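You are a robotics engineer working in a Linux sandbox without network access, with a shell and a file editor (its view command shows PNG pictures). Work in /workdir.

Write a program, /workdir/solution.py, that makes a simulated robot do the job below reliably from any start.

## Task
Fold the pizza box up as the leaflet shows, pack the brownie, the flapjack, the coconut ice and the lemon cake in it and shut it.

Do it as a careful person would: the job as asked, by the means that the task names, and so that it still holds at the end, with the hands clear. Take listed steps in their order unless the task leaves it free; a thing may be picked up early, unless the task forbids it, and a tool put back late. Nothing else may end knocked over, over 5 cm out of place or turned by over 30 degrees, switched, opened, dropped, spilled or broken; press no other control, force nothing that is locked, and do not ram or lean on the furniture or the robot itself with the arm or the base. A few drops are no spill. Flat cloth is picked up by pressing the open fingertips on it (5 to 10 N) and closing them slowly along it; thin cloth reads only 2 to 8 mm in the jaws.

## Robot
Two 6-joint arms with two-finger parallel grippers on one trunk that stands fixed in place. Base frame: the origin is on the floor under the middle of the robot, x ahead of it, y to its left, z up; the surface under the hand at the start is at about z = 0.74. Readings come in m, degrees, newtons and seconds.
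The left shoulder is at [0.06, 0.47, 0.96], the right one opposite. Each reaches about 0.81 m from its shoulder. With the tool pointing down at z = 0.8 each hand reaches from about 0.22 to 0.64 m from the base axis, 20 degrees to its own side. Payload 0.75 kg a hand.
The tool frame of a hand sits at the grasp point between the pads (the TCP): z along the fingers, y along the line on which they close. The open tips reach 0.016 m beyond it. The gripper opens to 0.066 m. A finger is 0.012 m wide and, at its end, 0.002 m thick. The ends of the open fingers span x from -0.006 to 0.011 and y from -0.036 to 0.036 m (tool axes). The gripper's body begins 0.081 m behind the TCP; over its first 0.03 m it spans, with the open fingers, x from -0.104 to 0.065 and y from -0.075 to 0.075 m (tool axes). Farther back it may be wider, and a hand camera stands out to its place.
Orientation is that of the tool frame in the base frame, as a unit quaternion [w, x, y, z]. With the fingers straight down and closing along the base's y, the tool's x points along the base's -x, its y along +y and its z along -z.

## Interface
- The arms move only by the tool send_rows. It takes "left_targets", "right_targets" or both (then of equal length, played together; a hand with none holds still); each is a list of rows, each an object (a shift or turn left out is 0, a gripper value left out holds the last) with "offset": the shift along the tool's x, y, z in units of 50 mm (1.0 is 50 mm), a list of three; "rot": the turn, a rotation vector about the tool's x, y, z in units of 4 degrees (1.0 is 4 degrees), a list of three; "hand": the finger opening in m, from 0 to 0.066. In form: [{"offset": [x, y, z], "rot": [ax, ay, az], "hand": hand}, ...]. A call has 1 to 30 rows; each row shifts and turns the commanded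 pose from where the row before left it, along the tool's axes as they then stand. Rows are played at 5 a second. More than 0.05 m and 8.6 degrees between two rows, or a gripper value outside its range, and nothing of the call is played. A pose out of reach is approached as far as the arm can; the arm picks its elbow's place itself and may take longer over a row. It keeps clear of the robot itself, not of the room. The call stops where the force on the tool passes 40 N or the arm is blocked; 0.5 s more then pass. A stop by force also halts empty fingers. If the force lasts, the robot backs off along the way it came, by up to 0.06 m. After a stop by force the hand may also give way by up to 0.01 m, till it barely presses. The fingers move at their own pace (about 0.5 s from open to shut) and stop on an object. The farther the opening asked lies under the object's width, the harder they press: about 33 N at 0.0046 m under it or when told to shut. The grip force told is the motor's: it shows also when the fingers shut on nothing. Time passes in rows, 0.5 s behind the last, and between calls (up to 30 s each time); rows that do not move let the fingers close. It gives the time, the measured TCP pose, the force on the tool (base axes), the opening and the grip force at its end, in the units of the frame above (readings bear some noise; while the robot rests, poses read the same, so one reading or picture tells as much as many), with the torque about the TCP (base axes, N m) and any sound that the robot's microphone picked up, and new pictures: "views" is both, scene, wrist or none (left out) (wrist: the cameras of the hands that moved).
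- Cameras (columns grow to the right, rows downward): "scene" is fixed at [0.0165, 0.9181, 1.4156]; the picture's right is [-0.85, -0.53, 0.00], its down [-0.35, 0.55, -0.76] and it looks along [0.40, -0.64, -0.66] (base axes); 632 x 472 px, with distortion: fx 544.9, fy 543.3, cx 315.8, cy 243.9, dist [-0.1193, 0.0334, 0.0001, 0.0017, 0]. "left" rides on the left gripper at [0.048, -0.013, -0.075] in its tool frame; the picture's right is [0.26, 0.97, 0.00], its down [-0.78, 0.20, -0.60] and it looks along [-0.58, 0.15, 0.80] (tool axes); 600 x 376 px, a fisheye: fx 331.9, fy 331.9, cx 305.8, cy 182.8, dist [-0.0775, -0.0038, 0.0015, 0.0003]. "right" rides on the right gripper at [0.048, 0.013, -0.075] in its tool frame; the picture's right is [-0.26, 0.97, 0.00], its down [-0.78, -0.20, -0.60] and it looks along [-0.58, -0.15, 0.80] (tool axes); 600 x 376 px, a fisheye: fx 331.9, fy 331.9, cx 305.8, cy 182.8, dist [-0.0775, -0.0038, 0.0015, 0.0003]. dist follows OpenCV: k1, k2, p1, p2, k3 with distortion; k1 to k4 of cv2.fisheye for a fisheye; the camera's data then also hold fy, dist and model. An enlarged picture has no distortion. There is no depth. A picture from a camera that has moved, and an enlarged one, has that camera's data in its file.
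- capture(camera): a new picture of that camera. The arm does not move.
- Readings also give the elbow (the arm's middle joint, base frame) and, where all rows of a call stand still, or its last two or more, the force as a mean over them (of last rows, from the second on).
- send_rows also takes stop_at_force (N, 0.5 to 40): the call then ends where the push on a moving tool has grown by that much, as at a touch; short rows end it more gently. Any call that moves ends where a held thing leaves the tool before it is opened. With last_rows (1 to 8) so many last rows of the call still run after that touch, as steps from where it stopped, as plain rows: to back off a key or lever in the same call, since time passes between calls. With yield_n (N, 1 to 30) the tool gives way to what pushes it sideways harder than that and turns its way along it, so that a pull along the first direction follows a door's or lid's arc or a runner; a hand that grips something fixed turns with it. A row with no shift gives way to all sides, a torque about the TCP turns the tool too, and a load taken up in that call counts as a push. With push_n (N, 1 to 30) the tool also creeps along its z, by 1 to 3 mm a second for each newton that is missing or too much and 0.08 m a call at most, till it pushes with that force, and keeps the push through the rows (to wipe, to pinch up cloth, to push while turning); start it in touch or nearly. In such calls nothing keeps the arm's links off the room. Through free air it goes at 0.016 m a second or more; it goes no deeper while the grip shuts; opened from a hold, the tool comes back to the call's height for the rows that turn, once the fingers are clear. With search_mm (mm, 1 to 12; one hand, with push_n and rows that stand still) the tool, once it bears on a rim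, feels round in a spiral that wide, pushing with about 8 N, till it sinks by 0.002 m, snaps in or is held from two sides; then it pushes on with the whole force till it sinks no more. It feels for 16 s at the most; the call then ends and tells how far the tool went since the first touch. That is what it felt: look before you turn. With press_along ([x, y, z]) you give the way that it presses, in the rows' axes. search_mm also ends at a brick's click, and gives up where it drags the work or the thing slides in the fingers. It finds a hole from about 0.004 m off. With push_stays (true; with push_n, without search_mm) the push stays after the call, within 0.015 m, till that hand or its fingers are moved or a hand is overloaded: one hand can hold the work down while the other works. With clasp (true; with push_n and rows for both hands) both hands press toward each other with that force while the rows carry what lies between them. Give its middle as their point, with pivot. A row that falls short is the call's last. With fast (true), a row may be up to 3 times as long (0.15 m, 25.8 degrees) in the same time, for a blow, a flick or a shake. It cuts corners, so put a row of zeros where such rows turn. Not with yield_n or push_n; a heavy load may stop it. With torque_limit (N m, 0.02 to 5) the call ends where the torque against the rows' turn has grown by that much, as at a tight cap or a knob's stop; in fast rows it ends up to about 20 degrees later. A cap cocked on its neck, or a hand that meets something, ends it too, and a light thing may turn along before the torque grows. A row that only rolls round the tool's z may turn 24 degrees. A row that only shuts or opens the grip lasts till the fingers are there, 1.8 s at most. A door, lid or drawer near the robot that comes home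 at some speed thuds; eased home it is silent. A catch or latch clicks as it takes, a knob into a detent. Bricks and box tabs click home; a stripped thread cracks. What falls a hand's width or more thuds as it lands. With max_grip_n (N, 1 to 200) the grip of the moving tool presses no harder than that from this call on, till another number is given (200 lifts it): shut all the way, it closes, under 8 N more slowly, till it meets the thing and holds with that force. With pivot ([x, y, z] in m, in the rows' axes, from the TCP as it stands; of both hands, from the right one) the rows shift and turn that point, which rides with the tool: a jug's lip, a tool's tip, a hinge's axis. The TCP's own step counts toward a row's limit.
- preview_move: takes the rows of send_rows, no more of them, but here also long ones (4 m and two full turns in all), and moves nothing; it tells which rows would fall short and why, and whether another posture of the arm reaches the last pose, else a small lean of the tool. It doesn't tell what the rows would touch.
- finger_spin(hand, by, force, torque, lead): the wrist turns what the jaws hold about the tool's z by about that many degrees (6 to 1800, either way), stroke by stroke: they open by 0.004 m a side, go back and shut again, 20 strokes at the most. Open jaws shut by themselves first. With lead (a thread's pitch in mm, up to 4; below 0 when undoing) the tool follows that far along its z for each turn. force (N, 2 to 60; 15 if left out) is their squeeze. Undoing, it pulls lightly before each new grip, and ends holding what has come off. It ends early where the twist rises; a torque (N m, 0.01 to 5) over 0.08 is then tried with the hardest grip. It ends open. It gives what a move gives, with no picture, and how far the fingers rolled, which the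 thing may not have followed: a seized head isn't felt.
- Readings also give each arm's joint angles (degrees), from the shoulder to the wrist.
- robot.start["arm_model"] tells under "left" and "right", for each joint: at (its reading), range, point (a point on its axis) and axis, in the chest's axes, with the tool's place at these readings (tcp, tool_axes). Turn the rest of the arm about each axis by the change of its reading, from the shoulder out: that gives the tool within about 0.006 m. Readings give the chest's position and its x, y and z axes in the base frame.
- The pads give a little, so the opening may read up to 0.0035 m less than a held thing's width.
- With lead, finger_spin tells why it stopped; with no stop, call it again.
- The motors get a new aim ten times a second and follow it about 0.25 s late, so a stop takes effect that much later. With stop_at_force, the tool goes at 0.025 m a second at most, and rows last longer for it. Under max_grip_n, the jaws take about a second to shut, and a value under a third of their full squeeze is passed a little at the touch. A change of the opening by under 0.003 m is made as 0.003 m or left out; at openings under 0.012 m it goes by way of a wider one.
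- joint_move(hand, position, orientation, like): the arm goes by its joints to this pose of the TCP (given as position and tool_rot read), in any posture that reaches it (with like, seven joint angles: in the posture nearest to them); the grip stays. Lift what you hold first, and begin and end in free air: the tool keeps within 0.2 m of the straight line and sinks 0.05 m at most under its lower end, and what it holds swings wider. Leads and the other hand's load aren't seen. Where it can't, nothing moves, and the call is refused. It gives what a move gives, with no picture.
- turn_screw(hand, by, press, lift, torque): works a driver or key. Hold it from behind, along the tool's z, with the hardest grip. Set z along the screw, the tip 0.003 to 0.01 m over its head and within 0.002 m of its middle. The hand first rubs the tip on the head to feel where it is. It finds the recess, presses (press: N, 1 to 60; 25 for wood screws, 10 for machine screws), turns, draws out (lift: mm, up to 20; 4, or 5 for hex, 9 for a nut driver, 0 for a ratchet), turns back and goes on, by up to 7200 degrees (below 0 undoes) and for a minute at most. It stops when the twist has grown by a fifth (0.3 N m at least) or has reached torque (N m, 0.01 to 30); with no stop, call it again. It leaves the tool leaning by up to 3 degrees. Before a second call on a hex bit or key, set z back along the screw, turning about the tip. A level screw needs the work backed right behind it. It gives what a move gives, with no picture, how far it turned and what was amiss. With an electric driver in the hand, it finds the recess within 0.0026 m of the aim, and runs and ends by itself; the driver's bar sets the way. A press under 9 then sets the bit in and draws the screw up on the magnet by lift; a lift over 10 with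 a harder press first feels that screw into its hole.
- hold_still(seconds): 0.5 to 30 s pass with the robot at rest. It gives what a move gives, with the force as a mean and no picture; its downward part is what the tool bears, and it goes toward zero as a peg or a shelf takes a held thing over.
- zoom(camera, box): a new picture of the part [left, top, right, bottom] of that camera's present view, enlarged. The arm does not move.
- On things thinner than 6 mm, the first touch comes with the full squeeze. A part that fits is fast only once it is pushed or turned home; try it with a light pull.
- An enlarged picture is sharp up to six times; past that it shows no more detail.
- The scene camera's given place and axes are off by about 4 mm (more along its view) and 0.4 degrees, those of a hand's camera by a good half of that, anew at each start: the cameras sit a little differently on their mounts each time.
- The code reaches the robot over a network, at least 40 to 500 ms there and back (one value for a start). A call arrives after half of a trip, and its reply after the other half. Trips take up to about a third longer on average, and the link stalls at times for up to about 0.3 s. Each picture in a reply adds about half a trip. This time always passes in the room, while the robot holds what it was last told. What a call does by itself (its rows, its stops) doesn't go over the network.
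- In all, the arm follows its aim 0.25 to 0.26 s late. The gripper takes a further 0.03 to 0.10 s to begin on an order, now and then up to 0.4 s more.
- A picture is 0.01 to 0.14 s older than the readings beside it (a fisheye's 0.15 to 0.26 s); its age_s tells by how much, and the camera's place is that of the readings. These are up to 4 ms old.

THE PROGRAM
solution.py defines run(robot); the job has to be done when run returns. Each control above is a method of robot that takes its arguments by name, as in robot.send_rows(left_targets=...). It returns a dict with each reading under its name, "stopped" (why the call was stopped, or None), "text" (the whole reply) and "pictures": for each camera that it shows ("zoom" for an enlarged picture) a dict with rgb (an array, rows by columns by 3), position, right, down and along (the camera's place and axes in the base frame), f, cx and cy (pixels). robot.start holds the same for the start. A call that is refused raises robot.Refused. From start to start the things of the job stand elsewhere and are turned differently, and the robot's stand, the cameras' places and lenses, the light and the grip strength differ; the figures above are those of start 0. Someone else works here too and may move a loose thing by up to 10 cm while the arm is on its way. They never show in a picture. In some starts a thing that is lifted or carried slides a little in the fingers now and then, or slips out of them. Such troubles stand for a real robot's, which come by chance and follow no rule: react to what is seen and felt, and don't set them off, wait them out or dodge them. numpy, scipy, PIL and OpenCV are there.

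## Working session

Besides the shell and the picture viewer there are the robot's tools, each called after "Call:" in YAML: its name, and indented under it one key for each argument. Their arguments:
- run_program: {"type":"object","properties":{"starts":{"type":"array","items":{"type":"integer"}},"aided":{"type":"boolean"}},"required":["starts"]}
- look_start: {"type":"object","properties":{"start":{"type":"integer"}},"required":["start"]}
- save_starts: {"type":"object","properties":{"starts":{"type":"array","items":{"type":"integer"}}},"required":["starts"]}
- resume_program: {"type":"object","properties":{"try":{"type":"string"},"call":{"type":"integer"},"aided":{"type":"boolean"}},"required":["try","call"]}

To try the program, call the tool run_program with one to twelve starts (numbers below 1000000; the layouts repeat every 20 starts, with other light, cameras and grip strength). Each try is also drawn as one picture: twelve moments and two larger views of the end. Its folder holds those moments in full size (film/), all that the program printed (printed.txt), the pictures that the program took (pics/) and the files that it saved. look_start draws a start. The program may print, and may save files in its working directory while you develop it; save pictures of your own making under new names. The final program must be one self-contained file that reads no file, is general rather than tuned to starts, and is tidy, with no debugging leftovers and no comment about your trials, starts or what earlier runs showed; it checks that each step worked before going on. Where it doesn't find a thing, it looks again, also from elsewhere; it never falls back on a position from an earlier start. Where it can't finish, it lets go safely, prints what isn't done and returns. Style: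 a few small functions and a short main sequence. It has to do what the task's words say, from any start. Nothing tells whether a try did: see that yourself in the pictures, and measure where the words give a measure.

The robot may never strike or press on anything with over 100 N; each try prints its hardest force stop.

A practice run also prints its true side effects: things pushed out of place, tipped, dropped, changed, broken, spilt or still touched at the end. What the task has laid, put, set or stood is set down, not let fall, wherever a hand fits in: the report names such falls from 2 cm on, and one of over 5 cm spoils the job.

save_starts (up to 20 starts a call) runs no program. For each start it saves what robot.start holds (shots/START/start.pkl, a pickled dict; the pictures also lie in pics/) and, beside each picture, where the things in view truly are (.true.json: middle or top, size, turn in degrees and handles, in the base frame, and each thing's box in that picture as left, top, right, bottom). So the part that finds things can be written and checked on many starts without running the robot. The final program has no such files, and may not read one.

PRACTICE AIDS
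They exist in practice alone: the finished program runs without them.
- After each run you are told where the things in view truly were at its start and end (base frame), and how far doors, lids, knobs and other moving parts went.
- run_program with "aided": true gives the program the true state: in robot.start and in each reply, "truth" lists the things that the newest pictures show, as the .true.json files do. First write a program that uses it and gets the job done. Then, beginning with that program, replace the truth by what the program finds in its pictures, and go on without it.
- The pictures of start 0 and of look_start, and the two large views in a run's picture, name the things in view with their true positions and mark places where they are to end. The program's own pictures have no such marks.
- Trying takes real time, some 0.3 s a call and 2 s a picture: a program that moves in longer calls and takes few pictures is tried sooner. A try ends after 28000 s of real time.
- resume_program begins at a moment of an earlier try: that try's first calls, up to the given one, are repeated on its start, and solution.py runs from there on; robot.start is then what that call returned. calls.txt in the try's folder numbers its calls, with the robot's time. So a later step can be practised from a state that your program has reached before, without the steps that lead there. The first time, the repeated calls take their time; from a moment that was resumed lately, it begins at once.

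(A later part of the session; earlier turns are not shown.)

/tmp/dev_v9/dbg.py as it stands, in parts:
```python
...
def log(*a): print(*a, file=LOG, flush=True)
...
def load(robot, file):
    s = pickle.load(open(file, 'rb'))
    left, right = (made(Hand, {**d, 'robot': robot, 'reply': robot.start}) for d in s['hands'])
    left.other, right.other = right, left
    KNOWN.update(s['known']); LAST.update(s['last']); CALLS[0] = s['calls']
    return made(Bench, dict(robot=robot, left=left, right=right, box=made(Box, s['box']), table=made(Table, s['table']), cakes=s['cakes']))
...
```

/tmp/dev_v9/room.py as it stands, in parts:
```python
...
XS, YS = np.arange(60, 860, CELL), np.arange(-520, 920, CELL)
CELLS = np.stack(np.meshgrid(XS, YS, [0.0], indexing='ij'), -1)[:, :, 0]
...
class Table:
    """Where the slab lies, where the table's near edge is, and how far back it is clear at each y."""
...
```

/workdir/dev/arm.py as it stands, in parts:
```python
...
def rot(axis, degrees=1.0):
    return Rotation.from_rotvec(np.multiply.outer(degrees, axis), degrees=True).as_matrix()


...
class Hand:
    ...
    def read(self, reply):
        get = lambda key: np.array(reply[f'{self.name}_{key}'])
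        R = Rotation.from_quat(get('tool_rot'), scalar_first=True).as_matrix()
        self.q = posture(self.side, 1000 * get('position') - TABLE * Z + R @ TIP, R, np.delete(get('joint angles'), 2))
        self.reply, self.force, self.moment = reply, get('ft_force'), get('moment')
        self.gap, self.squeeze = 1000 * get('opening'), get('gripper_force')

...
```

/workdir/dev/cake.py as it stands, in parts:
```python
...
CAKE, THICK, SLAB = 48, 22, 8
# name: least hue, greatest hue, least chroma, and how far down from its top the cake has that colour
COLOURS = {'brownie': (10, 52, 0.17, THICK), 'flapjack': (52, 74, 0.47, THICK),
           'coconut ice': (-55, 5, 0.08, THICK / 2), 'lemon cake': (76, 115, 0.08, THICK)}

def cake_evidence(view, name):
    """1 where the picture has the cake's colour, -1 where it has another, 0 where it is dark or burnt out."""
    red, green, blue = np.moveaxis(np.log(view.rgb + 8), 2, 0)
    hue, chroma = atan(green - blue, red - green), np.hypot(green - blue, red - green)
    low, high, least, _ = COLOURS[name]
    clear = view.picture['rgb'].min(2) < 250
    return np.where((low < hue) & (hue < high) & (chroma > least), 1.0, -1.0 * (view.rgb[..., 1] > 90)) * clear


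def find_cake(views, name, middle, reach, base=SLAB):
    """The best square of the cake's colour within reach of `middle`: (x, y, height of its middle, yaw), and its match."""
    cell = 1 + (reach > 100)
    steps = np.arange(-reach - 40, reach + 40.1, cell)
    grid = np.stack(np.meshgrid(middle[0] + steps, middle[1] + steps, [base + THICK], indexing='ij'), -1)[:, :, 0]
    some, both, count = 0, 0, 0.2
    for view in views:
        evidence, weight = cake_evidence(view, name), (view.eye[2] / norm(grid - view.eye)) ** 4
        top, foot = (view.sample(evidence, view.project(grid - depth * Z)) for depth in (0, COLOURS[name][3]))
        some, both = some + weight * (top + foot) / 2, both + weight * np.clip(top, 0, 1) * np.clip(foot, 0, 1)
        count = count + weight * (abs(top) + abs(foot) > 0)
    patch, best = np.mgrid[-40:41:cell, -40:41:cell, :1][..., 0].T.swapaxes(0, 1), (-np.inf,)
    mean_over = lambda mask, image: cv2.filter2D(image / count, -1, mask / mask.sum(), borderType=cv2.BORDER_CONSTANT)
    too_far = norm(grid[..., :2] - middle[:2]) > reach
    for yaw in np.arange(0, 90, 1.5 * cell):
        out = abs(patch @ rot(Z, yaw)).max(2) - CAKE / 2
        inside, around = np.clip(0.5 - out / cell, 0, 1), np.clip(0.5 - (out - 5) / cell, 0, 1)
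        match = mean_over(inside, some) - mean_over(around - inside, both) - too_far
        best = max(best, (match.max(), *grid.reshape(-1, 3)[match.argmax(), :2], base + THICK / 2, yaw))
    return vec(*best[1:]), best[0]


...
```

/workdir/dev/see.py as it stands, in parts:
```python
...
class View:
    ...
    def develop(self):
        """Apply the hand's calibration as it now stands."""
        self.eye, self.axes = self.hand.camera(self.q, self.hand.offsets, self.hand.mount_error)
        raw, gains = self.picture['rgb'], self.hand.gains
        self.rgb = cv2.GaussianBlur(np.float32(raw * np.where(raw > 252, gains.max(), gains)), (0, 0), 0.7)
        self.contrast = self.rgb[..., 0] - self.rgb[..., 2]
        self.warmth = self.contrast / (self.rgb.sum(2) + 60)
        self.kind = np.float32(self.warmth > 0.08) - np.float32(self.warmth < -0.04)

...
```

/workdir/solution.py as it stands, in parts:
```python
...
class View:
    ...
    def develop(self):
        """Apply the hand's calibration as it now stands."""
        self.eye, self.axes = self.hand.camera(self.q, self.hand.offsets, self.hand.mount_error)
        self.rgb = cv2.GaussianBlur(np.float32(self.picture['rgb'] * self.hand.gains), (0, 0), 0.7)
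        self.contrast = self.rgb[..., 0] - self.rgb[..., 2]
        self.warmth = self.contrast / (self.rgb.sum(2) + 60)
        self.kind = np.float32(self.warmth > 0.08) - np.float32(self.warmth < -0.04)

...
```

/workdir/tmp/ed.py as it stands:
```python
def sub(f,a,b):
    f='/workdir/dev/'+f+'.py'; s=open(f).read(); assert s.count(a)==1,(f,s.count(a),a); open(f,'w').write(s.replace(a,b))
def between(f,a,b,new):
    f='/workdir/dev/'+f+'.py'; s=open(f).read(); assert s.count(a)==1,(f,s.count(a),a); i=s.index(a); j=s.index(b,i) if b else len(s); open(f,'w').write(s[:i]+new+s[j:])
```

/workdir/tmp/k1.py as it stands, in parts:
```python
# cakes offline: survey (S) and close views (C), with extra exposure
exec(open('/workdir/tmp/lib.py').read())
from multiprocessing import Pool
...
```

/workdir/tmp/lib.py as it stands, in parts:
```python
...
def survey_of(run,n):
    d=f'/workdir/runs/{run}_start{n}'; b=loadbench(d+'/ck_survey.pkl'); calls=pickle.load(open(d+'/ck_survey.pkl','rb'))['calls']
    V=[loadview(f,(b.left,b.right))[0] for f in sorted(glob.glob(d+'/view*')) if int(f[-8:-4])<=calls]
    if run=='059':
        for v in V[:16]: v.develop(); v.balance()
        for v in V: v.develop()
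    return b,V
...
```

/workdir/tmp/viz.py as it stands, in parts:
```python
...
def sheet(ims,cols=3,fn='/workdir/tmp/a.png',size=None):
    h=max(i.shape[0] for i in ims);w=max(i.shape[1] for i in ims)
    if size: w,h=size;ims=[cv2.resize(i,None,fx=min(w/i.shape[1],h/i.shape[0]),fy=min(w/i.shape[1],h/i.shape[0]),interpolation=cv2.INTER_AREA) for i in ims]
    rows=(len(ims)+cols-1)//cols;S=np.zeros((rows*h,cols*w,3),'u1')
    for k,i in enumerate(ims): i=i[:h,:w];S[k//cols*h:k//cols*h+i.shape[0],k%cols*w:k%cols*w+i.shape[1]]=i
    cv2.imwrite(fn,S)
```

View /workdir/tmp/a.png

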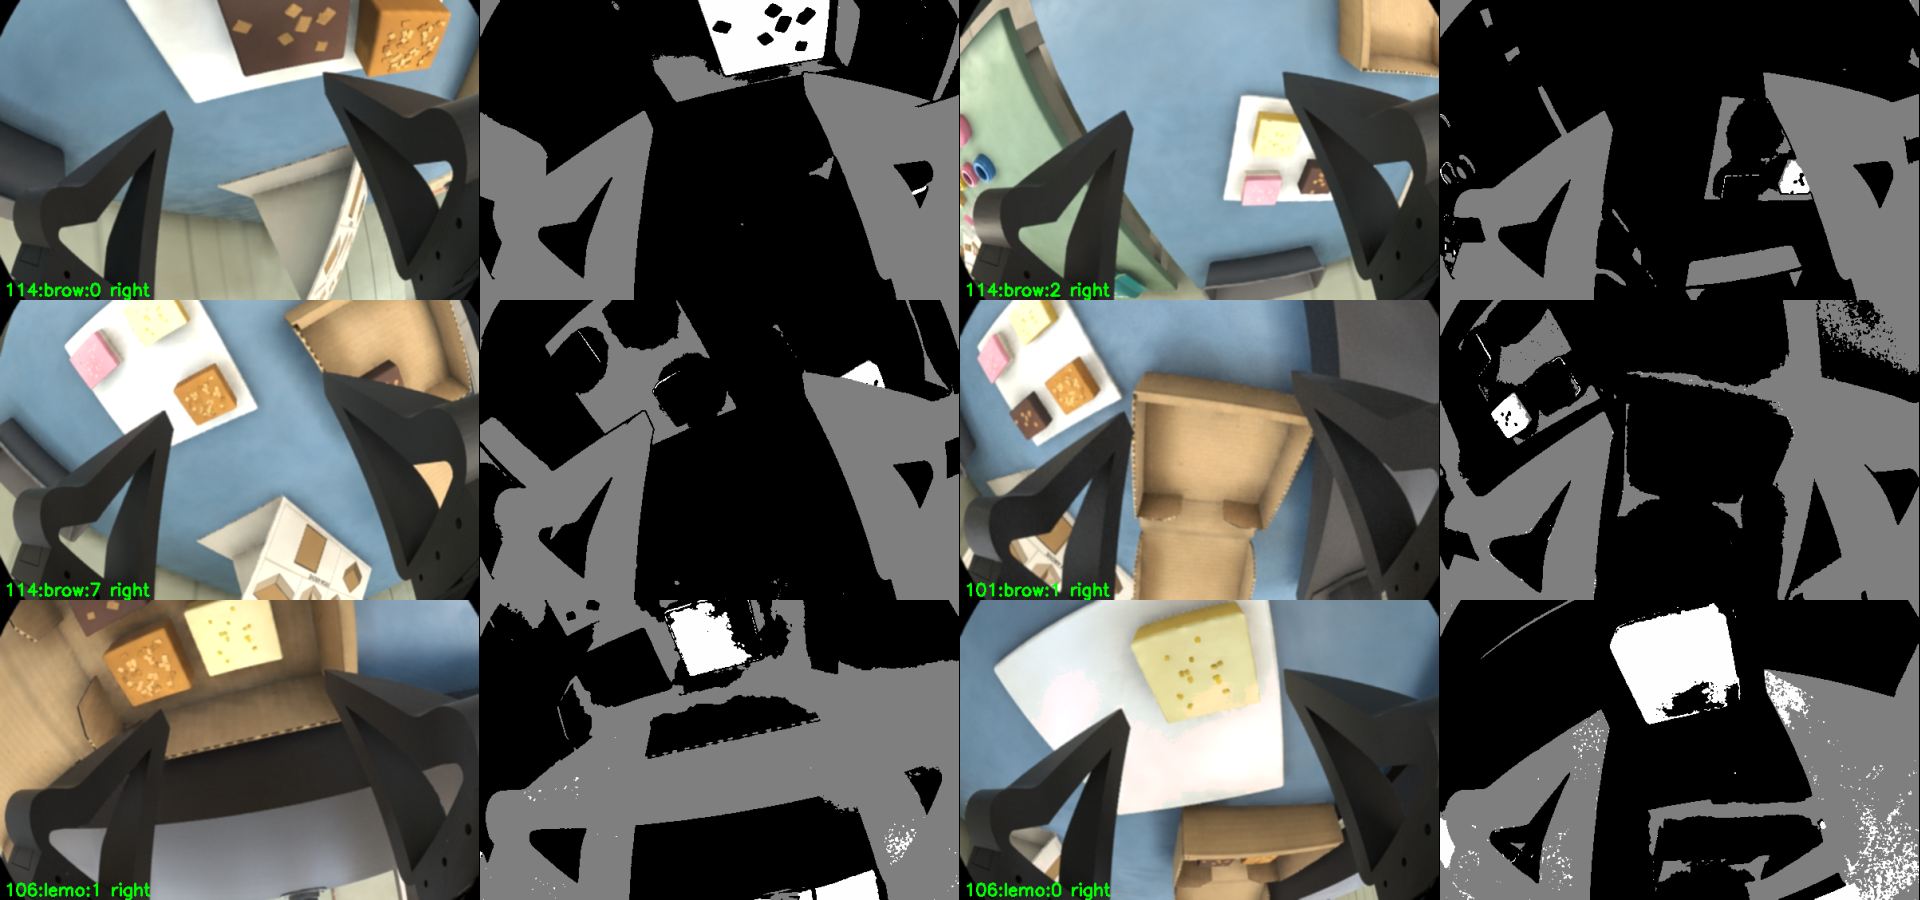

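```bash
cd /workdir/tmp; cat > e.py <<'E'
from ed import *
sub('cake',"np.log(view.rgb + 8)","np.log(np.minimum(view.rgb, 255 * view.hand.gains.min()) + 8)")
sub('cake',"""# name: least hue, greatest hue, least chroma, and how far down from its top the cake has that colour
COLOURS = {'brownie': (10, 52, 0.17, THICK), 'flapjack': (52, 74, 0.47, THICK),
           'coconut ice': (-55, 5, 0.08, THICK / 2), 'lemon cake': (76, 115, 0.08, THICK)}""","""# name: least and greatest hue, least chroma, least red, and how far down from its top the cake has that colour
COLOURS = {'brownie': (10, 52, 0.17, 45, THICK), 'flapjack': (52, 74, 0.47, 80, THICK),
           'coconut ice': (-55, 5, 0.08, 80, THICK / 2), 'lemon cake': (76, 115, 0.08, 90, THICK)}""")
between('cake',"    low, high, least, _ = COLOURS[name]","def find_cake(","""    low, high, least_chroma, least_red, _ = COLOURS[name]
    coloured = (low < hue) & (hue < high) & (chroma > least_chroma) & (view.rgb[..., 0] > least_red)
    return np.where(coloured, 1.0, -1.0 * (view.rgb[..., 1] > 90) * (view.picture['rgb'].min(2) < 245))


""")
sub('cake',"COLOURS[name][3]","COLOURS[name][-1]")
E
python3 e.py;  python3 k1.py S 0 '069_*'; python3 k1.py S 200 '069_*'; python3 k1.py C 0 '069_*' | cut -c1-260;  python3 k1.py C 200 '069_*'| cut -c1-260
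python3 - <<'E'
import pickle,glob
old=None
for f in sorted(glob.glob('/workdir/runs/069_start101/view*.pkl')):
    d=pickle.load(open(f,'rb')); t=d['truth'].get('square cake slab'); s=t and (t['centre'],t['yaw'],d['truth']['flapjack']['centre'])
    if s!=old: print(f[-8:],s); old=s
E
R=069 S=fold_ears E=pack ../sum.sh 101
```

```text
069_start100 k1.00  | 0.64 4,0,-2 | 0.68 3,0,2 | 0.81 4,2,0 | 0.52 5,0,-3
069_start101 k1.00  | 0.49 4,-8,-3 | 0.62 2,-7,-5 | 0.80 3,-6,-1 | 0.64 3,-5,-4
069_start104 k1.00  | 0.60 -2,-9,-1 | 0.50 -1,-12,-2 | 0.76 -2,-8,-1 | 0.38 9,-11,14
069_start106 k1.00  | 0.59 -2,-2,-3 | 0.76 -2,-2,1 | 0.80 -2,1,-1 | 0.62 -2,-1,-1
069_start108 k1.00  | 0.63 6,-2,-1 | 0.69 7,-3,1 | 0.84 6,0,1 | 0.45 12,-1,5
069_start109 k1.00  | 0.68 5,-1,0 | 0.63 6,-3,-1 | 0.83 6,-1,-1 | 0.53 9,-2,-1
069_start111 k1.00  | 0.66 0,1,-1 | 0.75 0,0,1 | 0.74 1,-1,1 | 0.70 3,-2,-1
069_start112 k1.00  | 0.68 5,-1,0 | 0.73 6,-3,1 | 0.83 4,-1,-1 | 0.41 5,-3,-1
069_start114 k1.00  | 0.47 4,1,2 | 0.66 3,1,4 | 0.70 4,1,1 | 0.47 5,-1,-1
069_start115 k1.00  | 0.67 11,2,-1 | 0.73 13,1,1 | 0.76 12,1,1 | 0.51 13,2,2
069_start118 k1.00  | 0.50 3,-1,0 | 0.50 1,0,-2 | -0.05 56,23,44 | -0.05 -8,6,2
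069_start100 k1.14  | 0.64 4,0,-2 | 0.49 3,0,2 | 0.17 4,2,0 | -0.07 5,4,9
069_start101 k1.22  | 0.39 4,-8,-3 | 0.17 2,-7,-5 | 0.14 1,-6,-1 | -0.03 9,-11,-4
069_start104 k1.45  | 0.61 -2,-11,-1 | 0.35 -3,-12,-11 | 0.33 0,-8,-1 | -0.10 -49,-65,41
069_start106 k1.42  | 0.57 -2,-2,-3 | -0.12 52,-22,43 | -0.06 -6,-1,2 | 0.35 -70,209,44
069_start108 k1.31  | 0.64 6,-2,-1 | 0.37 5,-1,4 | 0.35 6,0,1 | -0.08 -60,-27,-40
069_start109 k1.27  | 0.66 5,-1,0 | -0.04 -176,-15,-34 | 0.12 8,-1,-1 | -0.04 -253,-78,-34
069_start111 k1.45  | 0.65 0,1,-1 | -0.10 8,-60,-32 | -0.11 -5,69,-38 | 0.07 7,-16,-1
069_start112 k1.26  | 0.66 5,-3,0 | -0.05 6,-1,1 | 0.67 4,-1,2 | 0.03 3,-1,-1
069_start114 k1.18  | 0.44 4,1,2 | 0.24 3,1,4 | 0.03 0,3,1 | 0.20 -5,-9,-4
069_start115 k1.31  | 0.67 11,0,-1 | 0.22 11,3,1 | 0.30 10,1,1 | -0.04 17,-6,-4
069_start118 k1.12  | 0.51 3,-1,0 | 0.06 -17,-4,34 | 0.06 0,1,-4 | 0.06 -12,8,-1
069_start100 k1.00  | b8 0.61 4,1,2 | b3 0.58 2,2,2 | f8 0.80 2,3,0 | f3 0.74 1,1,2 | c8 0.77 3,1,0 | c3 0.77 1,2,-2 | l8 0.53 3,1,2 | l3 0.58 2,7,4
069_start101 k1.00  | b8 0.45 1,-8,-2 | b8 0.40 -2,-7,0 | b8 0.59 1,-5,-1 | b3 0.62 3,-5,-0 | f8 0.45 -1,5,-2 | f8 0.78 1,-7,-2 | f8 0.78 1,-5,-0 | f3 0.73 1,-3,-4 | c8 0.72 0,-7,-1 | c8 0.77 1,-7,-1 | c3 0.79 3,-3,-2 | l8 0.55 2,1,14 | l8 0.80 0,-4,-1 | l8 0.
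069_start104 k1.00  | b8 0.62 -5,-12,-2 | b3 0.63 1,-6,-4 | f8 0.78 -4,-8,-0 | f3 0.79 1,-5,-0 | c8 0.76 -3,-10,-1 | c3 0.80 -1,-6,-0 | l8 0.59 -5,-10,-1 | l8 0.54 -4,-1,0
069_start106 k1.00  | b8 0.66 -1,0,-0 | b3 0.62 0,0,0 | f8 0.80 -1,-1,-1 | f3 0.78 -1,1,-2 | c8 0.77 -1,1,0 | c3 0.79 -1,0,-2 | l8 0.74 -1,1,0 | l3 0.71 -2,0,-3
069_start108 k1.00  | b8 0.58 5,-1,0 | b3 0.61 7,-1,2 | f8 0.78 5,-1,1 | f3 0.75 6,-2,2 | c8 0.78 7,-1,1 | c3 0.77 6,-1,-2 | l8 0.71 5,-2,2 | l3 0.74 6,4,2
069_start109 k1.00 
069_start111 k1.00  | b8 0.64 2,-1,0 | b3 0.60 0,-1,0 | f8 0.79 1,-1,1 | f3 0.78 -1,-1,-1 | c8 0.77 2,-1,1 | c3 0.80 -1,0,0 | l8 0.75 1,0,0 | l3 0.72 -4,0,0
069_start112 k1.00  | f8 0.76 1,0,0 | f8 0.75 2,0,0 | f3 0.66 3,0,1
069_start114 k1.00  | b8 0.36 6,9,-1 | b8 0.31 8,3,17 | b8 0.21 12,0,0 | b8 0.24 1,2,-8 | b8 0.50 1,2,2 | b8 0.51 3,3,0 | b3 0.45 4,3,4 | b3 0.21 0,-1,10 | b3 0.52 3,1,2 | f8 0.77 3,1,-0 | f3 0.74 2,0,2 | c8 0.77 3,2,-0 | c3 0.81 3,1,2 | l8 0.80 2,0,0 | l8 0.8
069_start115 k1.00  | b8 0.64 11,2,0 | b8 0.64 11,2,0 | b8 0.64 11,2,0 | b8 0.64 12,2,0 | b8 0.64 11,2,0
069_start118 k1.00 
069_start100 k1.14  | b8 0.61 4,1,2 | b3 0.58 2,2,2 | f8 0.80 2,3,0 | f3 0.62 1,1,2 | c8 0.77 2,1,0 | c3 0.76 1,2,-2 | l8 0.52 3,1,2 | l3 0.69 1,7,2
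069_start101 k1.22  | b8 0.45 1,-8,-2 | b8 0.41 -2,-7,-1 | b8 0.60 1,-5,-1 | b3 0.62 3,-5,-0 | f8 0.43 -1,5,-2 | f8 0.72 2,-7,-2 | f8 0.73 2,-7,-2 | f3 0.53 1,-3,-4 | c8 0.73 0,-7,-1 | c8 0.77 1,-7,-1 | c3 0.76 2,-4,-0 | l8 0.61 -2,7,-1 | l8 0.80 0,-4,-1 | l8 
069_start104 k1.45  | b8 0.63 -5,-10,-4 | b3 0.64 1,-6,-0 | f8 0.74 -4,-8,-0 | f3 0.73 1,-5,-0 | c8 0.75 -3,-9,-1 | c3 0.74 -1,-6,-0 | l8 0.60 -5,-10,-4 | l8 0.45 -3,-13,-1
069_start106 k1.42  | b8 0.67 -2,1,1 | b3 0.63 0,0,0 | f8 0.55 -1,-1,0 | f3 0.32 -18,-130,-24 | c8 0.59 -2,0,3 | c3 0.13 3,-33,10 | l8 0.05 34,4,40 | l3 0.35 -7,63,-2
069_start108 k1.31  | b8 0.57 5,-1,-1 | b3 0.61 7,-1,2 | f8 0.64 5,-1,1 | f3 0.74 6,-2,2 | c8 0.78 7,-1,1 | c3 0.68 6,-2,2 | l8 0.73 6,1,2 | l3 0.41 6,-1,-2
069_start109 k1.27 
069_start111 k1.45  | b8 0.66 1,0,0 | b3 0.61 0,-1,0 | f8 0.56 1,-1,4 | f3 0.57 0,-1,0 | c8 0.05 3,31,-28 | c3 0.04 -25,-37,30 | l8 0.74 0,0,0 | l3 0.02 32,-24,-38
069_start112 k1.26  | f8 0.65 2,0,-1 | f8 0.71 2,0,-1 | f3 0.53 3,0,1
069_start114 k1.18  | b8 0.37 6,9,-1 | b8 0.31 8,4,2 | b8 0.21 10,-4,-16 | b8 0.25 -2,-4,-6 | b8 0.51 4,1,2 | b8 0.53 3,3,0 | b3 0.43 3,1,2 | b3 0.19 0,0,10 | b3 0.47 2,0,2 | f8 0.70 3,1,1 | f3 0.52 2,0,2 | c8 0.75 3,2,-0 | c3 0.70 3,1,2 | l8 0.80 3,0,0 | l8 0
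069_start115 k1.31  | b8 0.66 10,3,0 | b8 0.67 11,2,0 | b8 0.67 10,3,0 | b8 0.67 11,3,0 | b8 0.66 11,2,-1
069_start118 k1.12 
0007.pkl ([0.48, -0.061, 0.744], 1.0, [0.436, -0.011, 0.759])
0212.pkl ([0.48, -0.061, 0.744], 1.0, [0.437, -0.011, 0.759])
0894.pkl ([0.48, -0.061, 0.744], 1.0, [0.423, -0.042, 0.759])
0900.pkl ([0.473, -0.085, 0.744], 10.0, [0.423, -0.042, 0.759])
0972.pkl ([0.473, -0.085, 0.744], 10.0, [0.261, 0.079, 0.754])
1035.pkl ([0.473, -0.085, 0.744], 10.0, [0.261, 0.08, 0.754])
1061.pkl ([0.473, -0.085, 0.744], 10.0, [0.26, 0.076, 0.754])

#101
 ears: | nb=98(-6) | fb=98 | > [358,267,-14] nf=80 | > [349,235,1] ff=80 @339
 front: | r37 I=10(+5) r54 I=21 r79 I=33 r136 I=82 | r33 F=9(+4) r45 r51 F=21 r66 r96 F=54 @534
 lock_front: > [329,176,25] STOPslip F=90 T=59 I=120 nf=90 FS=88 ff=90 click, click T=78 I=101 @589
 lid: | r15 r28 fw=9 r81 fw=36 r160 fw=87 | > [374,163,-6] r45 nw=21(-4) F=90(-8) STOPslip r86 nw=49 r162 nw=85 | r47 fl=21(+5) r112 fl=59(-4) @846
 raise_lid: T=78(-11) B=39 lid=3 @880 TROUBLE Trouble('the lid is not shut')
```

```bash
cd /workdir/tmp; cat > e.py <<'E'
from ed import *
between('see',"        raw, gains = self.picture['rgb']","        self.warmth =","""        self.rgb = cv2.GaussianBlur(np.float32(self.picture['rgb'] * self.hand.gains), (0, 0), 0.7)
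        burnt = cv2.GaussianBlur(np.float32(self.picture['rgb'][..., 0] > 252), (0, 0), 0.7)
        self.contrast = self.rgb[..., 0] + 20 * burnt - self.rgb[..., 2]
""")
sub('cake',"np.log(np.minimum(view.rgb, 255 * view.hand.gains.min()) + 8)","np.log(view.rgb + 8)")
sub('cake',"(52, 74, 0.47","(52, 78, 0.47")
sub('cake',"-1.0 * (view.rgb[..., 1] > 90) * (view.picture['rgb'].min(2) < 245))","-1.0 * (view.rgb[..., 1] > 90)) * (view.picture['rgb'].min(2) < 248)")
E
python3 e.py;  python3 k1.py S 0 '069_*'; python3 k1.py S 200 '069_*'; python3 k1.py C 200 '069_*'| cut -c1-260; sed -n 992,1060p ../runs/069_start101/log.txt | cut -c1-150
```

```text
069_start100 k1.00  | 0.64 4,0,-2 | 0.69 3,0,2 | 0.82 4,2,0 | 0.15 5,-2,-6
069_start101 k1.00  | 0.49 4,-8,-3 | 0.62 2,-7,-5 | 0.80 3,-6,-1 | 0.65 3,-5,-4
069_start104 k1.00  | 0.60 -2,-9,-1 | 0.50 -1,-12,-2 | 0.76 -2,-8,-1 | 0.38 9,-11,14
069_start106 k1.00  | 0.59 -2,-2,-3 | 0.76 -2,-2,1 | 0.80 -2,1,-1 | 0.64 -2,-1,-1
069_start108 k1.00  | 0.63 6,-2,-1 | 0.69 7,-3,1 | 0.84 6,0,1 | 0.45 12,-1,5
069_start109 k1.00  | 0.68 5,-1,0 | 0.63 6,-3,-1 | 0.83 6,-1,-1 | 0.48 9,0,-1
069_start111 k1.00  | 0.66 0,1,-1 | 0.75 0,0,1 | 0.74 1,-1,1 | 0.70 3,-2,-1
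069_start112 k1.00  | 0.68 5,-1,0 | 0.74 6,-3,1 | 0.83 4,-1,-1 | -0.41 -197,31,23
069_start114 k1.00  | 0.47 4,1,2 | 0.66 3,1,4 | 0.71 4,1,1 | 0.46 5,-1,-1
069_start115 k1.00  | 0.67 11,2,-1 | 0.73 13,1,1 | 0.76 12,1,1 | 0.51 13,2,2
069_start118 k1.00  | 0.50 3,-1,0 | 0.55 1,0,-2 | -0.06 56,23,44 | 0.01 -4,4,-1
069_start100 k1.14  | 0.64 4,0,-2 | 0.66 3,0,2 | 0.69 4,2,0 | -0.10 51,-42,39
069_start101 k1.22  | 0.39 4,-8,-3 | 0.38 2,-7,-5 | 0.12 1,-6,-1 | -0.01 9,-11,-4
069_start104 k1.45  | 0.61 -2,-11,-1 | 0.43 -3,-12,-5 | 0.29 0,-8,-1 | -0.11 -51,-65,41
069_start106 k1.42  | 0.54 -2,-2,-3 | 0.04 -2,-2,1 | -0.06 -6,-1,-1 | 0.34 -70,209,44
069_start108 k1.31  | 0.64 6,-2,-1 | 0.51 7,-3,1 | 0.37 6,-2,1 | -0.08 -60,-27,-40
069_start109 k1.27  | 0.66 5,-1,0 | 0.50 6,-3,2 | 0.68 8,-1,-1 | -0.09 -65,8,-43
069_start111 k1.45  | 0.63 0,1,-1 | 0.07 0,0,1 | -0.11 -5,69,-38 | 0.10 9,-12,-1
069_start112 k1.26  | 0.67 5,-3,0 | 0.60 6,-3,1 | 0.75 6,-1,-1 | -0.11 -65,3,-43
069_start114 k1.18  | 0.48 4,1,5 | 0.56 3,1,4 | 0.24 2,1,1 | 0.09 -1,-11,-7
069_start115 k1.31  | 0.67 11,0,-1 | 0.50 13,1,1 | 0.28 10,1,1 | -0.08 19,-6,-7
069_start118 k1.12  | 0.50 3,-1,0 | 0.28 -1,0,-2 | 0.06 0,1,-4 | 0.09 -12,8,-1
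069_start100 k1.14  | b8 0.61 4,1,2 | b3 0.58 2,2,2 | f8 0.80 2,3,0 | f3 0.72 1,1,2 | c8 0.79 3,1,-1 | c3 0.77 1,2,-2 | l8 0.49 4,1,2 | l3 0.57 2,7,6
069_start101 k1.22  | b8 0.45 1,-8,-2 | b8 0.41 -2,-7,-1 | b8 0.60 1,-5,-1 | b3 0.62 3,-5,-0 | f8 0.44 -1,5,-2 | f8 0.76 2,-7,-2 | f8 0.77 1,-5,-0 | f3 0.58 1,-3,-4 | c8 0.72 0,-7,-1 | c8 0.77 1,-7,-1 | c3 0.76 2,-4,-0 | l8 0.61 -2,7,-1 | l8 0.81 0,-4,-1 | l8 
069_start104 k1.45  | b8 0.63 -5,-10,-4 | b3 0.64 1,-6,-0 | f8 0.77 -4,-8,-0 | f3 0.77 1,-5,-0 | c8 0.76 -3,-10,-2 | c3 0.75 -1,-6,-0 | l8 0.60 -5,-10,-4 | l8 0.44 -3,-13,-1
069_start106 k1.42  | b8 0.66 -2,1,1 | b3 0.62 0,0,0 | f8 0.63 -1,-1,0 | f3 0.32 -18,-130,-24 | c8 0.60 -2,0,3 | c3 0.14 3,-30,12 | l8 0.25 24,6,-24 | l3 0.35 -7,63,-2
069_start108 k1.31  | b8 0.57 5,-1,-1 | b3 0.60 7,-1,2 | f8 0.68 5,-1,1 | f3 0.74 6,-2,2 | c8 0.78 7,-1,1 | c3 0.70 6,-1,-2 | l8 0.74 6,1,0 | l3 0.51 6,-1,-2
069_start109 k1.27 
069_start111 k1.45  | b8 0.66 1,0,0 | b3 0.60 0,-1,0 | f8 0.63 1,-1,2 | f3 0.61 0,-1,0 | c8 0.07 1,30,-20 | c3 0.04 -25,-36,26 | l8 0.75 -1,1,2 | l3 0.10 25,-12,-14
069_start112 k1.26  | f8 0.74 1,0,0 | f8 0.76 2,0,-1 | f3 0.65 3,0,1
069_start114 k1.18  | b8 0.38 6,9,-1 | b8 0.32 5,4,17 | b8 0.21 11,-3,-13 | b8 0.26 3,3,-2 | b8 0.52 5,1,2 | b8 0.53 3,3,0 | b3 0.45 3,1,2 | b3 0.20 0,-1,10 | b3 0.50 3,1,2 | f8 0.76 3,1,1 | f3 0.63 2,0,2 | c8 0.78 3,2,-0 | c3 0.78 3,1,2 | l8 0.80 3,0,0 | l8 0
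069_start115 k1.31  | b8 0.66 10,3,0 | b8 0.67 11,2,0 | b8 0.67 10,3,0 | b8 0.67 11,3,0 | b8 0.66 11,2,-1
069_start118 k1.12 
--- raise_lid
l#847 @425,377,125 e1,0,0 F3,0,0 M-2,0 a-1,0 g65.8/0
l#848 @425,377,125 e1,0,0 F3,-1,-1 M4,6 a-2,0 g65.8/0
  seen 849 [381,155,-9] e4,-5,-1 n154,12 F=90(-7) T=78 I=101 fl=59 NS=89 nw=84 nf=90 nb=97 FS=89 fw=87 ff=90 fb=97
  room 14 22 
l#850 @450,520,110 e-1,1,0 F-3,-1,1 M1,-5 a2,-1 g33.6/0
l#851 @450,520,94 e-1,0,0 F1,0,1 M-2,8 a-1,3 g33.6/0
r#852 @291,115,110 e-4,1,-2 F-2,-4,0 M-8,2 a-2,3 g0.0/26
r#853 @291,115,98 e-3,2,0 F0,0,0 M-5,2 a1,-1 g0.0/25
r#854 @291,115,61 e-4,2,-1 F0,0,1 M-3,2 a0,1 g0.0/26
r#855 @291,115,61 e0,-1,-2 F0,1,0 M4,-2 a-3,5 g0.0/25
r#856 @291,115,61 e2,-1,-1 F-1,-3,0 M-6,4 a-2,2 g0.0/26
r#857 @291,115,54 e2,-1,-3 F2,2,17 M3,5 a-3,2 g0.0/26
l#858 @442,475,23 e-1,-1,0 F0,-1,1 M-5,8 a0,1 g33.6/0
l#859 @442,475,23 e-2,-1,-2 F-1,0,1 M2,-4 a0,3 g2.1/21 fl=57
l#860 @441,468,63 e-1,-1,-2 F2,-3,-3 M-16,-3 a-5,3 g2.1/21 lid=4 fl=55
l#861 @439,454,101 e-1,-1,-1 F2,-4,-3 M-16,-11 a-3,3 g2.1/21 lid=8
l#862 @435,435,136 e-1,-1,-1 F-1,-4,-4 M-18,-12 a-1,4 g2.1/21 lid=11 [382,155,-9]
l#863 @431,410,167 e0,0,0 F-1,-2,-5 M-17,-19 a-1,1 g2.1/20 [382,155,-9 tilt1]
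l#864 @426,380,194 e0,1,0 F-4,0,-3 M-17,-10 a-1,1 g2.1/20 [382,154,-10 tilt1]
l#865 @420,347,215 e1,1,0 F-4,0,-4 M-15,2 a-1,1 g2.1/21 [383,154,-10 tilt1]
l#866 @413,310,230 e1,1,0 F-3,2,-3 M-9,-4 a-2,0 g2.1/20
l#867 @407,274,241 e0,1,0 F-3,3,-2 M-1,-7 a0,-1 g2.1/20 fl=47 [383,153,-10 tilt1]
l#868 @401,237,247 e0,1,0 F-2,5,-2 M-3,-10 a-1,1 g2.1/20 fl=37
l#869 @395,206,246 e0,0,0 F-3,3,-3 M-2,-9 a4,2 g2.1/21 lid=8 fl=29
l#870 @390,178,240 e0,0,0 F-3,7,-4 M3,-10 a3,1 g2.1/21 lid=15 fl=21
l#872 @423,368,203 e0,-1,0 F4,-3,0 M1,-4 a2,0 g2.1/20 lid=5 fl=56 [383,152,-10 tilt2]
l#873 @423,368,203 e0,0,0 F3,-1,1 M0,5 a0,1 g40.3/0 fl=54
l#874 @420,347,263 e0,-1,0 F1,0,-1 M3,-5 a-3,-2 g40.3/0
r#875 @284,74,133 e1,2,3 F2,5,0 M2,1 a4,-3 g0.0/25 [383,153,-11]
r#876 @280,-410,210 e1,0,1 F3,0,0 M3,-7 a-1,0 g65.8/0 B=39
l#877 @425,376,217 e0,1,2 F3,-1,0 M4,5 a-1,-1 g66.1/0
l#878 @425,376,217 e0,1,2 F2,0,1 M1,4 a-1,-1 g66.1/0
l#879 @425,376,217 e-1,1,2 F2,-1,0 M3,2 a-1,-1 g66.1/0
  seen 880 [383,153,-11] e4,-4,-1 n162,26 F=90 T=78(-11) I=102 B=39 lid=3 fl=54 NS=89 nw=84 nf=90(+4) nb=97 FS=89 fw=87 ff=90 fb=97
CKPT raise_lid 880 t1313
--- pack
l#881 @399,207,228 e-1,0,0 F-1,2,-1 M-2,-5 a-1,1 g66.1/0
l#882 @399,207,228 e-1,-1,0 F-2,1,-1 M-1,-7 a-1,1 g66.1/0
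l#883 @399,207,228 e-1,-1,0 F-2,2,-1 M0,-6 a-1,1 g66.1/0
  seen 884 [383,153,-11] e5,-5,-1 n103,12 F=90(-4) T=78(-11) I=102 B=39 lid=3 fl=54 NS=89 nw=84 nf=90(+4) nb=97 FS=89 fw=87 ff=90 fb=97
  carry 300,90,-24
l#885 @475,130,228 e0,-1,-1 F-4,4,-2 M0,-3 a1,4 g33.9/0
l#886 @475,130,80 e-1,-1,-1 F1,-1,0 M3,3 a1,4 g33.9/0
l#887 @475,130,30 e-1,-1,-1 F0,1,1 M9,7 a0,3 g33.9/0
l#888 @475,130,30 e-2,0,-2 F-2,2,3 M-9,5 a3,5 g1.8/33 [382,153,-11]
  MOVED brownie [0.523, -0.01, 0.759] [0.507, -0.028, 0.759] 10.0 0
  MOVED flapjack [0.437, -0.011, 0.759] [0.423, -0.042, 0.759] 11.0 0
  MOVED coconut ice [0.524, -0.11, 0.759] [0.524, -0.126, 0.759] 13.0 0
  MOVED lemon cake [0.438, -0.111, 0.759] [0.44, -0.141, 0.759] 10.0 0
l#889 @381,54,30 e-1,0,0 F0,-1,-2 M-9,5 a2,1 g1.8/33 [296,93,-23 tilt1]
l#890 @381,54,30 e-2,0,0 F0,0,-1 M-4,1 a1,3 g21.7/0 [296,93,-23]
l#891 @381,54,80 e0,-2,0 F0,0,-1 M0,-4 a-2,1 g21.7/0
l#892 @324,145,228 e2,-1,1 F2,-3,1 M3,1 a-2,0 g65.8/0
l#893 @324,145,228 e1,-1,0 F2,-3,0 M6,0 a-1,1 g65.8/0
  seen 894 [296,93,-23] e5,-3,-1 n126,1 F=90(-4) T=78(-11) I=102 B=39 lid=3 fl=53 NS=89(-4) nw=84 nf=90(+4) nb=97 FS=89 fw=87 ff=90 fb=97
  room 18 18 ['right',24,0]
l#895 @280,410,270 e1,-1,2 F2,0,1 M-3,-2 a-1,-3 g65.8/0
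  MOVED square cake slab [0.48, -0.061, 0.744] [0.473, -0.085, 0.744] 10.0 0
r#896 @524,-18,110 e-2,1,-2 F-5,-5,0 M-1,1 a-3,2 g65.8/0
r#897 @524,-18,47 e-1,2,-1 F1,1,0 M-3,2 a1,-1 g65.8/0
r#898 @524,-18,47 e0,-1,-2 F3,3,0 M0,6 a0,3 g65.8/0
r#899 @524,-18,47 e0,-1,-2 F5,3,-1 M0,4 a0,3 g65.8/0
  cake brow UNSEEN 900 524,-18,19,87 e17,10,-13
r#901 @271,-60,170 e-1,2,0 F1,4,0 M2,-1 a2,-1 g65.8/0
r#902 @271,-60,170 e-1,1,-1 F2,4,-1 M0,0 a-1,0 g65.8/0
  cake brow seen 903 505,-35,19,10 e-2,-7,0
r#904 @280,-410,210 e1,0,0 F2,0,0 M-3,5 a0,-4 g65.8/0
l#905 @325,145,228 e0,-2,-1 F-2,2,-1 M-8,1 a-1,-1 g65.8/0
```

```bash
cd /workdir/tmp; cat > e.py <<'E'
from ed import *
between('see',"        self.rgb = cv2.GaussianBlur(np.float32(self.picture['rgb'] * self.hand.gains)","        self.warmth =","""        raw, smooth = self.picture['rgb'], lambda image: cv2.GaussianBlur(np.float32(image), (0, 0), 0.7)
        burnt = raw > 251
        self.rgb = smooth(raw * np.where(burnt.sum(2, keepdims=True) > 1, 1, self.hand.gains))
        self.contrast = self.rgb[..., 0] + 20 * smooth(burnt[..., 0]) - self.rgb[..., 2]
""")
E
python3 e.py;  python3 k1.py S 0 '069_*'; python3 k1.py S 200 '069_*'; python3 k1.py C 200 '069_*'| cut -c1-260
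cat > m1.py <<'E'
exec(open('/workdir/tmp/lib.py').read())
ims=[]
for n in sys.argv[2:]:
    b,V=survey_of(sys.argv[1],n); T=Table(V,b.box,b.cakes.values()); s=pickle.load(open(f'/workdir/runs/{sys.argv[1]}_start{n}/ck_survey.pkl','rb'))['last']['square cake slab']
    im=np.zeros(T.slab.shape+(3,),'u1'); im[T.slab<0]=(255,255,255); im[(CELLS[...,0]>T.far[None])|(CELLS[...,0]<T.near)]=(60,60,120)
    im=cv2.resize(im[:,20:150],None,fx=3,fy=3,interpolation=0)
    P=np.array([[x,y,0] for x,y in ((-82.5,-95),(82.5,-95),(82.5,95),(-82.5,95))])@rot(Z,s['yaw']).T+1000*np.array(s['centre'])
    cv2.polylines(im,[np.int32(np.c_[(P[:,1]-YS[20])/5*3+1.5,(P[:,0]-XS[0])/5*3+1.5])],True,(0,255,0)); cv2.putText(im,n,(5,20),0,.7,(0,255,0),2); ims.append(im)
sheet(ims,5,size=(390,480))
E
python3 m1.py 069 100 101 104 106 108 109 111 112 114 115
```

```text
069_start100 k1.00  | 0.64 4,0,-2 | 0.69 3,0,2 | 0.82 4,2,0 | 0.50 5,0,-3
069_start101 k1.00  | 0.49 4,-8,-3 | 0.62 2,-7,-5 | 0.80 3,-6,-1 | 0.64 3,-5,-4
069_start104 k1.00  | 0.60 -2,-9,-1 | 0.50 -1,-12,-2 | 0.76 -2,-8,-1 | 0.38 9,-11,14
069_start106 k1.00  | 0.59 -2,-2,-3 | 0.76 -2,-2,1 | 0.80 -2,1,-1 | 0.64 -2,-1,-1
069_start108 k1.00  | 0.63 6,-2,-1 | 0.69 7,-3,1 | 0.84 6,0,1 | 0.46 12,-1,5
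069_start109 k1.00  | 0.68 5,-1,0 | 0.63 6,-3,-1 | 0.83 6,-1,-1 | 0.52 9,0,-1
069_start111 k1.00  | 0.66 0,1,-1 | 0.75 0,0,1 | 0.74 1,-1,1 | 0.70 3,-2,-1
069_start112 k1.00  | 0.68 5,-1,0 | 0.74 6,-3,1 | 0.83 4,-1,-1 | 0.36 5,-3,-1
069_start114 k1.00  | 0.47 4,1,2 | 0.66 3,1,4 | 0.70 4,1,1 | 0.45 5,-1,-1
069_start115 k1.00  | 0.67 11,2,-1 | 0.73 13,1,1 | 0.76 12,1,1 | 0.51 13,2,2
069_start118 k1.00  | 0.50 3,-1,0 | 0.55 1,0,-2 | -0.06 56,23,44 | 0.08 -4,4,-1
069_start100 k1.14  | 0.64 4,0,-2 | 0.65 3,0,2 | 0.44 4,2,0 | -0.10 51,-42,39
069_start101 k1.22  | 0.39 4,-8,-3 | 0.38 2,-7,-5 | 0.31 3,-6,-1 | -0.07 9,-11,-4
069_start104 k1.45  | 0.61 -2,-11,-1 | 0.43 -3,-12,-5 | 0.23 0,-8,-1 | -0.06 9,-9,20
069_start106 k1.42  | 0.54 -2,-2,-3 | 0.04 -2,-2,1 | -0.06 -6,-1,-1 | 0.34 -70,209,44
069_start108 k1.31  | 0.64 6,-2,-1 | 0.51 7,-3,1 | 0.31 6,-2,1 | -0.02 6,9,8
069_start109 k1.27  | 0.66 5,-1,0 | 0.48 6,-3,2 | 0.44 8,-1,-1 | -0.04 -253,-78,-34
069_start111 k1.45  | 0.63 0,1,-1 | 0.07 0,0,4 | -0.11 -5,69,-38 | 0.17 9,-10,8
069_start112 k1.26  | 0.66 5,-3,0 | 0.56 6,-3,1 | 0.67 6,-1,-1 | -0.03 11,-7,-10
069_start114 k1.18  | 0.47 4,1,5 | 0.55 3,1,4 | 0.16 0,3,1 | 0.13 -3,-9,-4
069_start115 k1.31  | 0.67 11,0,-1 | 0.50 13,1,1 | 0.20 10,1,1 | -0.06 19,-6,-7
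069_start118 k1.12  | 0.50 3,-1,0 | 0.28 -1,0,-2 | 0.06 2,1,-1 | 0.12 -10,8,-1
069_start100 k1.14  | b8 0.61 4,1,2 | b3 0.58 2,2,2 | f8 0.80 2,3,0 | f3 0.72 1,1,2 | c8 0.79 3,1,-1 | c3 0.77 1,2,-2 | l8 0.50 3,1,2 | l3 0.58 2,7,6
069_start101 k1.22  | b8 0.45 1,-8,-2 | b8 0.41 -2,-7,-1 | b8 0.60 1,-5,-1 | b3 0.62 3,-5,-0 | f8 0.44 -1,5,-2 | f8 0.76 2,-7,-2 | f8 0.77 1,-5,-0 | f3 0.58 1,-3,-4 | c8 0.73 0,-7,-1 | c8 0.77 1,-7,-1 | c3 0.77 2,-4,-0 | l8 0.61 -2,7,-1 | l8 0.80 0,-4,-1 | l8 
069_start104 k1.45  | b8 0.63 -5,-10,-4 | b3 0.64 1,-6,-0 | f8 0.77 -4,-8,-0 | f3 0.77 1,-5,-0 | c8 0.75 -3,-9,-1 | c3 0.74 -1,-6,-0 | l8 0.60 -6,-10,-2 | l8 0.52 -3,-13,-2
069_start106 k1.42  | b8 0.67 -2,1,1 | b3 0.62 0,0,0 | f8 0.64 -1,-1,0 | f3 0.32 -18,-130,-24 | c8 0.60 -2,0,3 | c3 0.14 3,-30,12 | l8 0.59 -2,2,0 | l3 0.35 -7,63,-2
069_start108 k1.31  | b8 0.57 5,-1,2 | b3 0.60 7,-1,2 | f8 0.68 5,-1,1 | f3 0.74 6,-2,2 | c8 0.78 7,-1,1 | c3 0.69 6,-2,2 | l8 0.73 6,1,0 | l3 0.68 6,3,2
069_start109 k1.27 
069_start111 k1.45  | b8 0.66 1,0,0 | b3 0.60 0,-1,0 | f8 0.63 1,-1,2 | f3 0.61 0,-1,0 | c8 0.10 3,26,-24 | c3 0.12 12,-3,-6 | l8 0.74 -1,1,2 | l3 0.21 23,-6,-6
069_start112 k1.26  | f8 0.74 1,0,0 | f8 0.76 2,0,-1 | f3 0.65 3,0,1
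069_start114 k1.18  | b8 0.37 6,9,-1 | b8 0.32 9,4,16 | b8 0.21 11,-3,-12 | b8 0.25 3,3,-1 | b8 0.52 5,1,2 | b8 0.52 3,3,0 | b3 0.45 3,1,2 | b3 0.20 0,-1,10 | b3 0.50 2,0,2 | f8 0.76 3,1,1 | f3 0.62 2,0,2 | c8 0.77 3,2,-0 | c3 0.77 3,1,2 | l8 0.80 3,0,0 | l8 0
069_start115 k1.31  | b8 0.66 10,3,0 | b8 0.67 11,2,0 | b8 0.67 10,3,0 | b8 0.67 11,3,0 | b8 0.66 11,2,-1
069_start118 k1.12 
```

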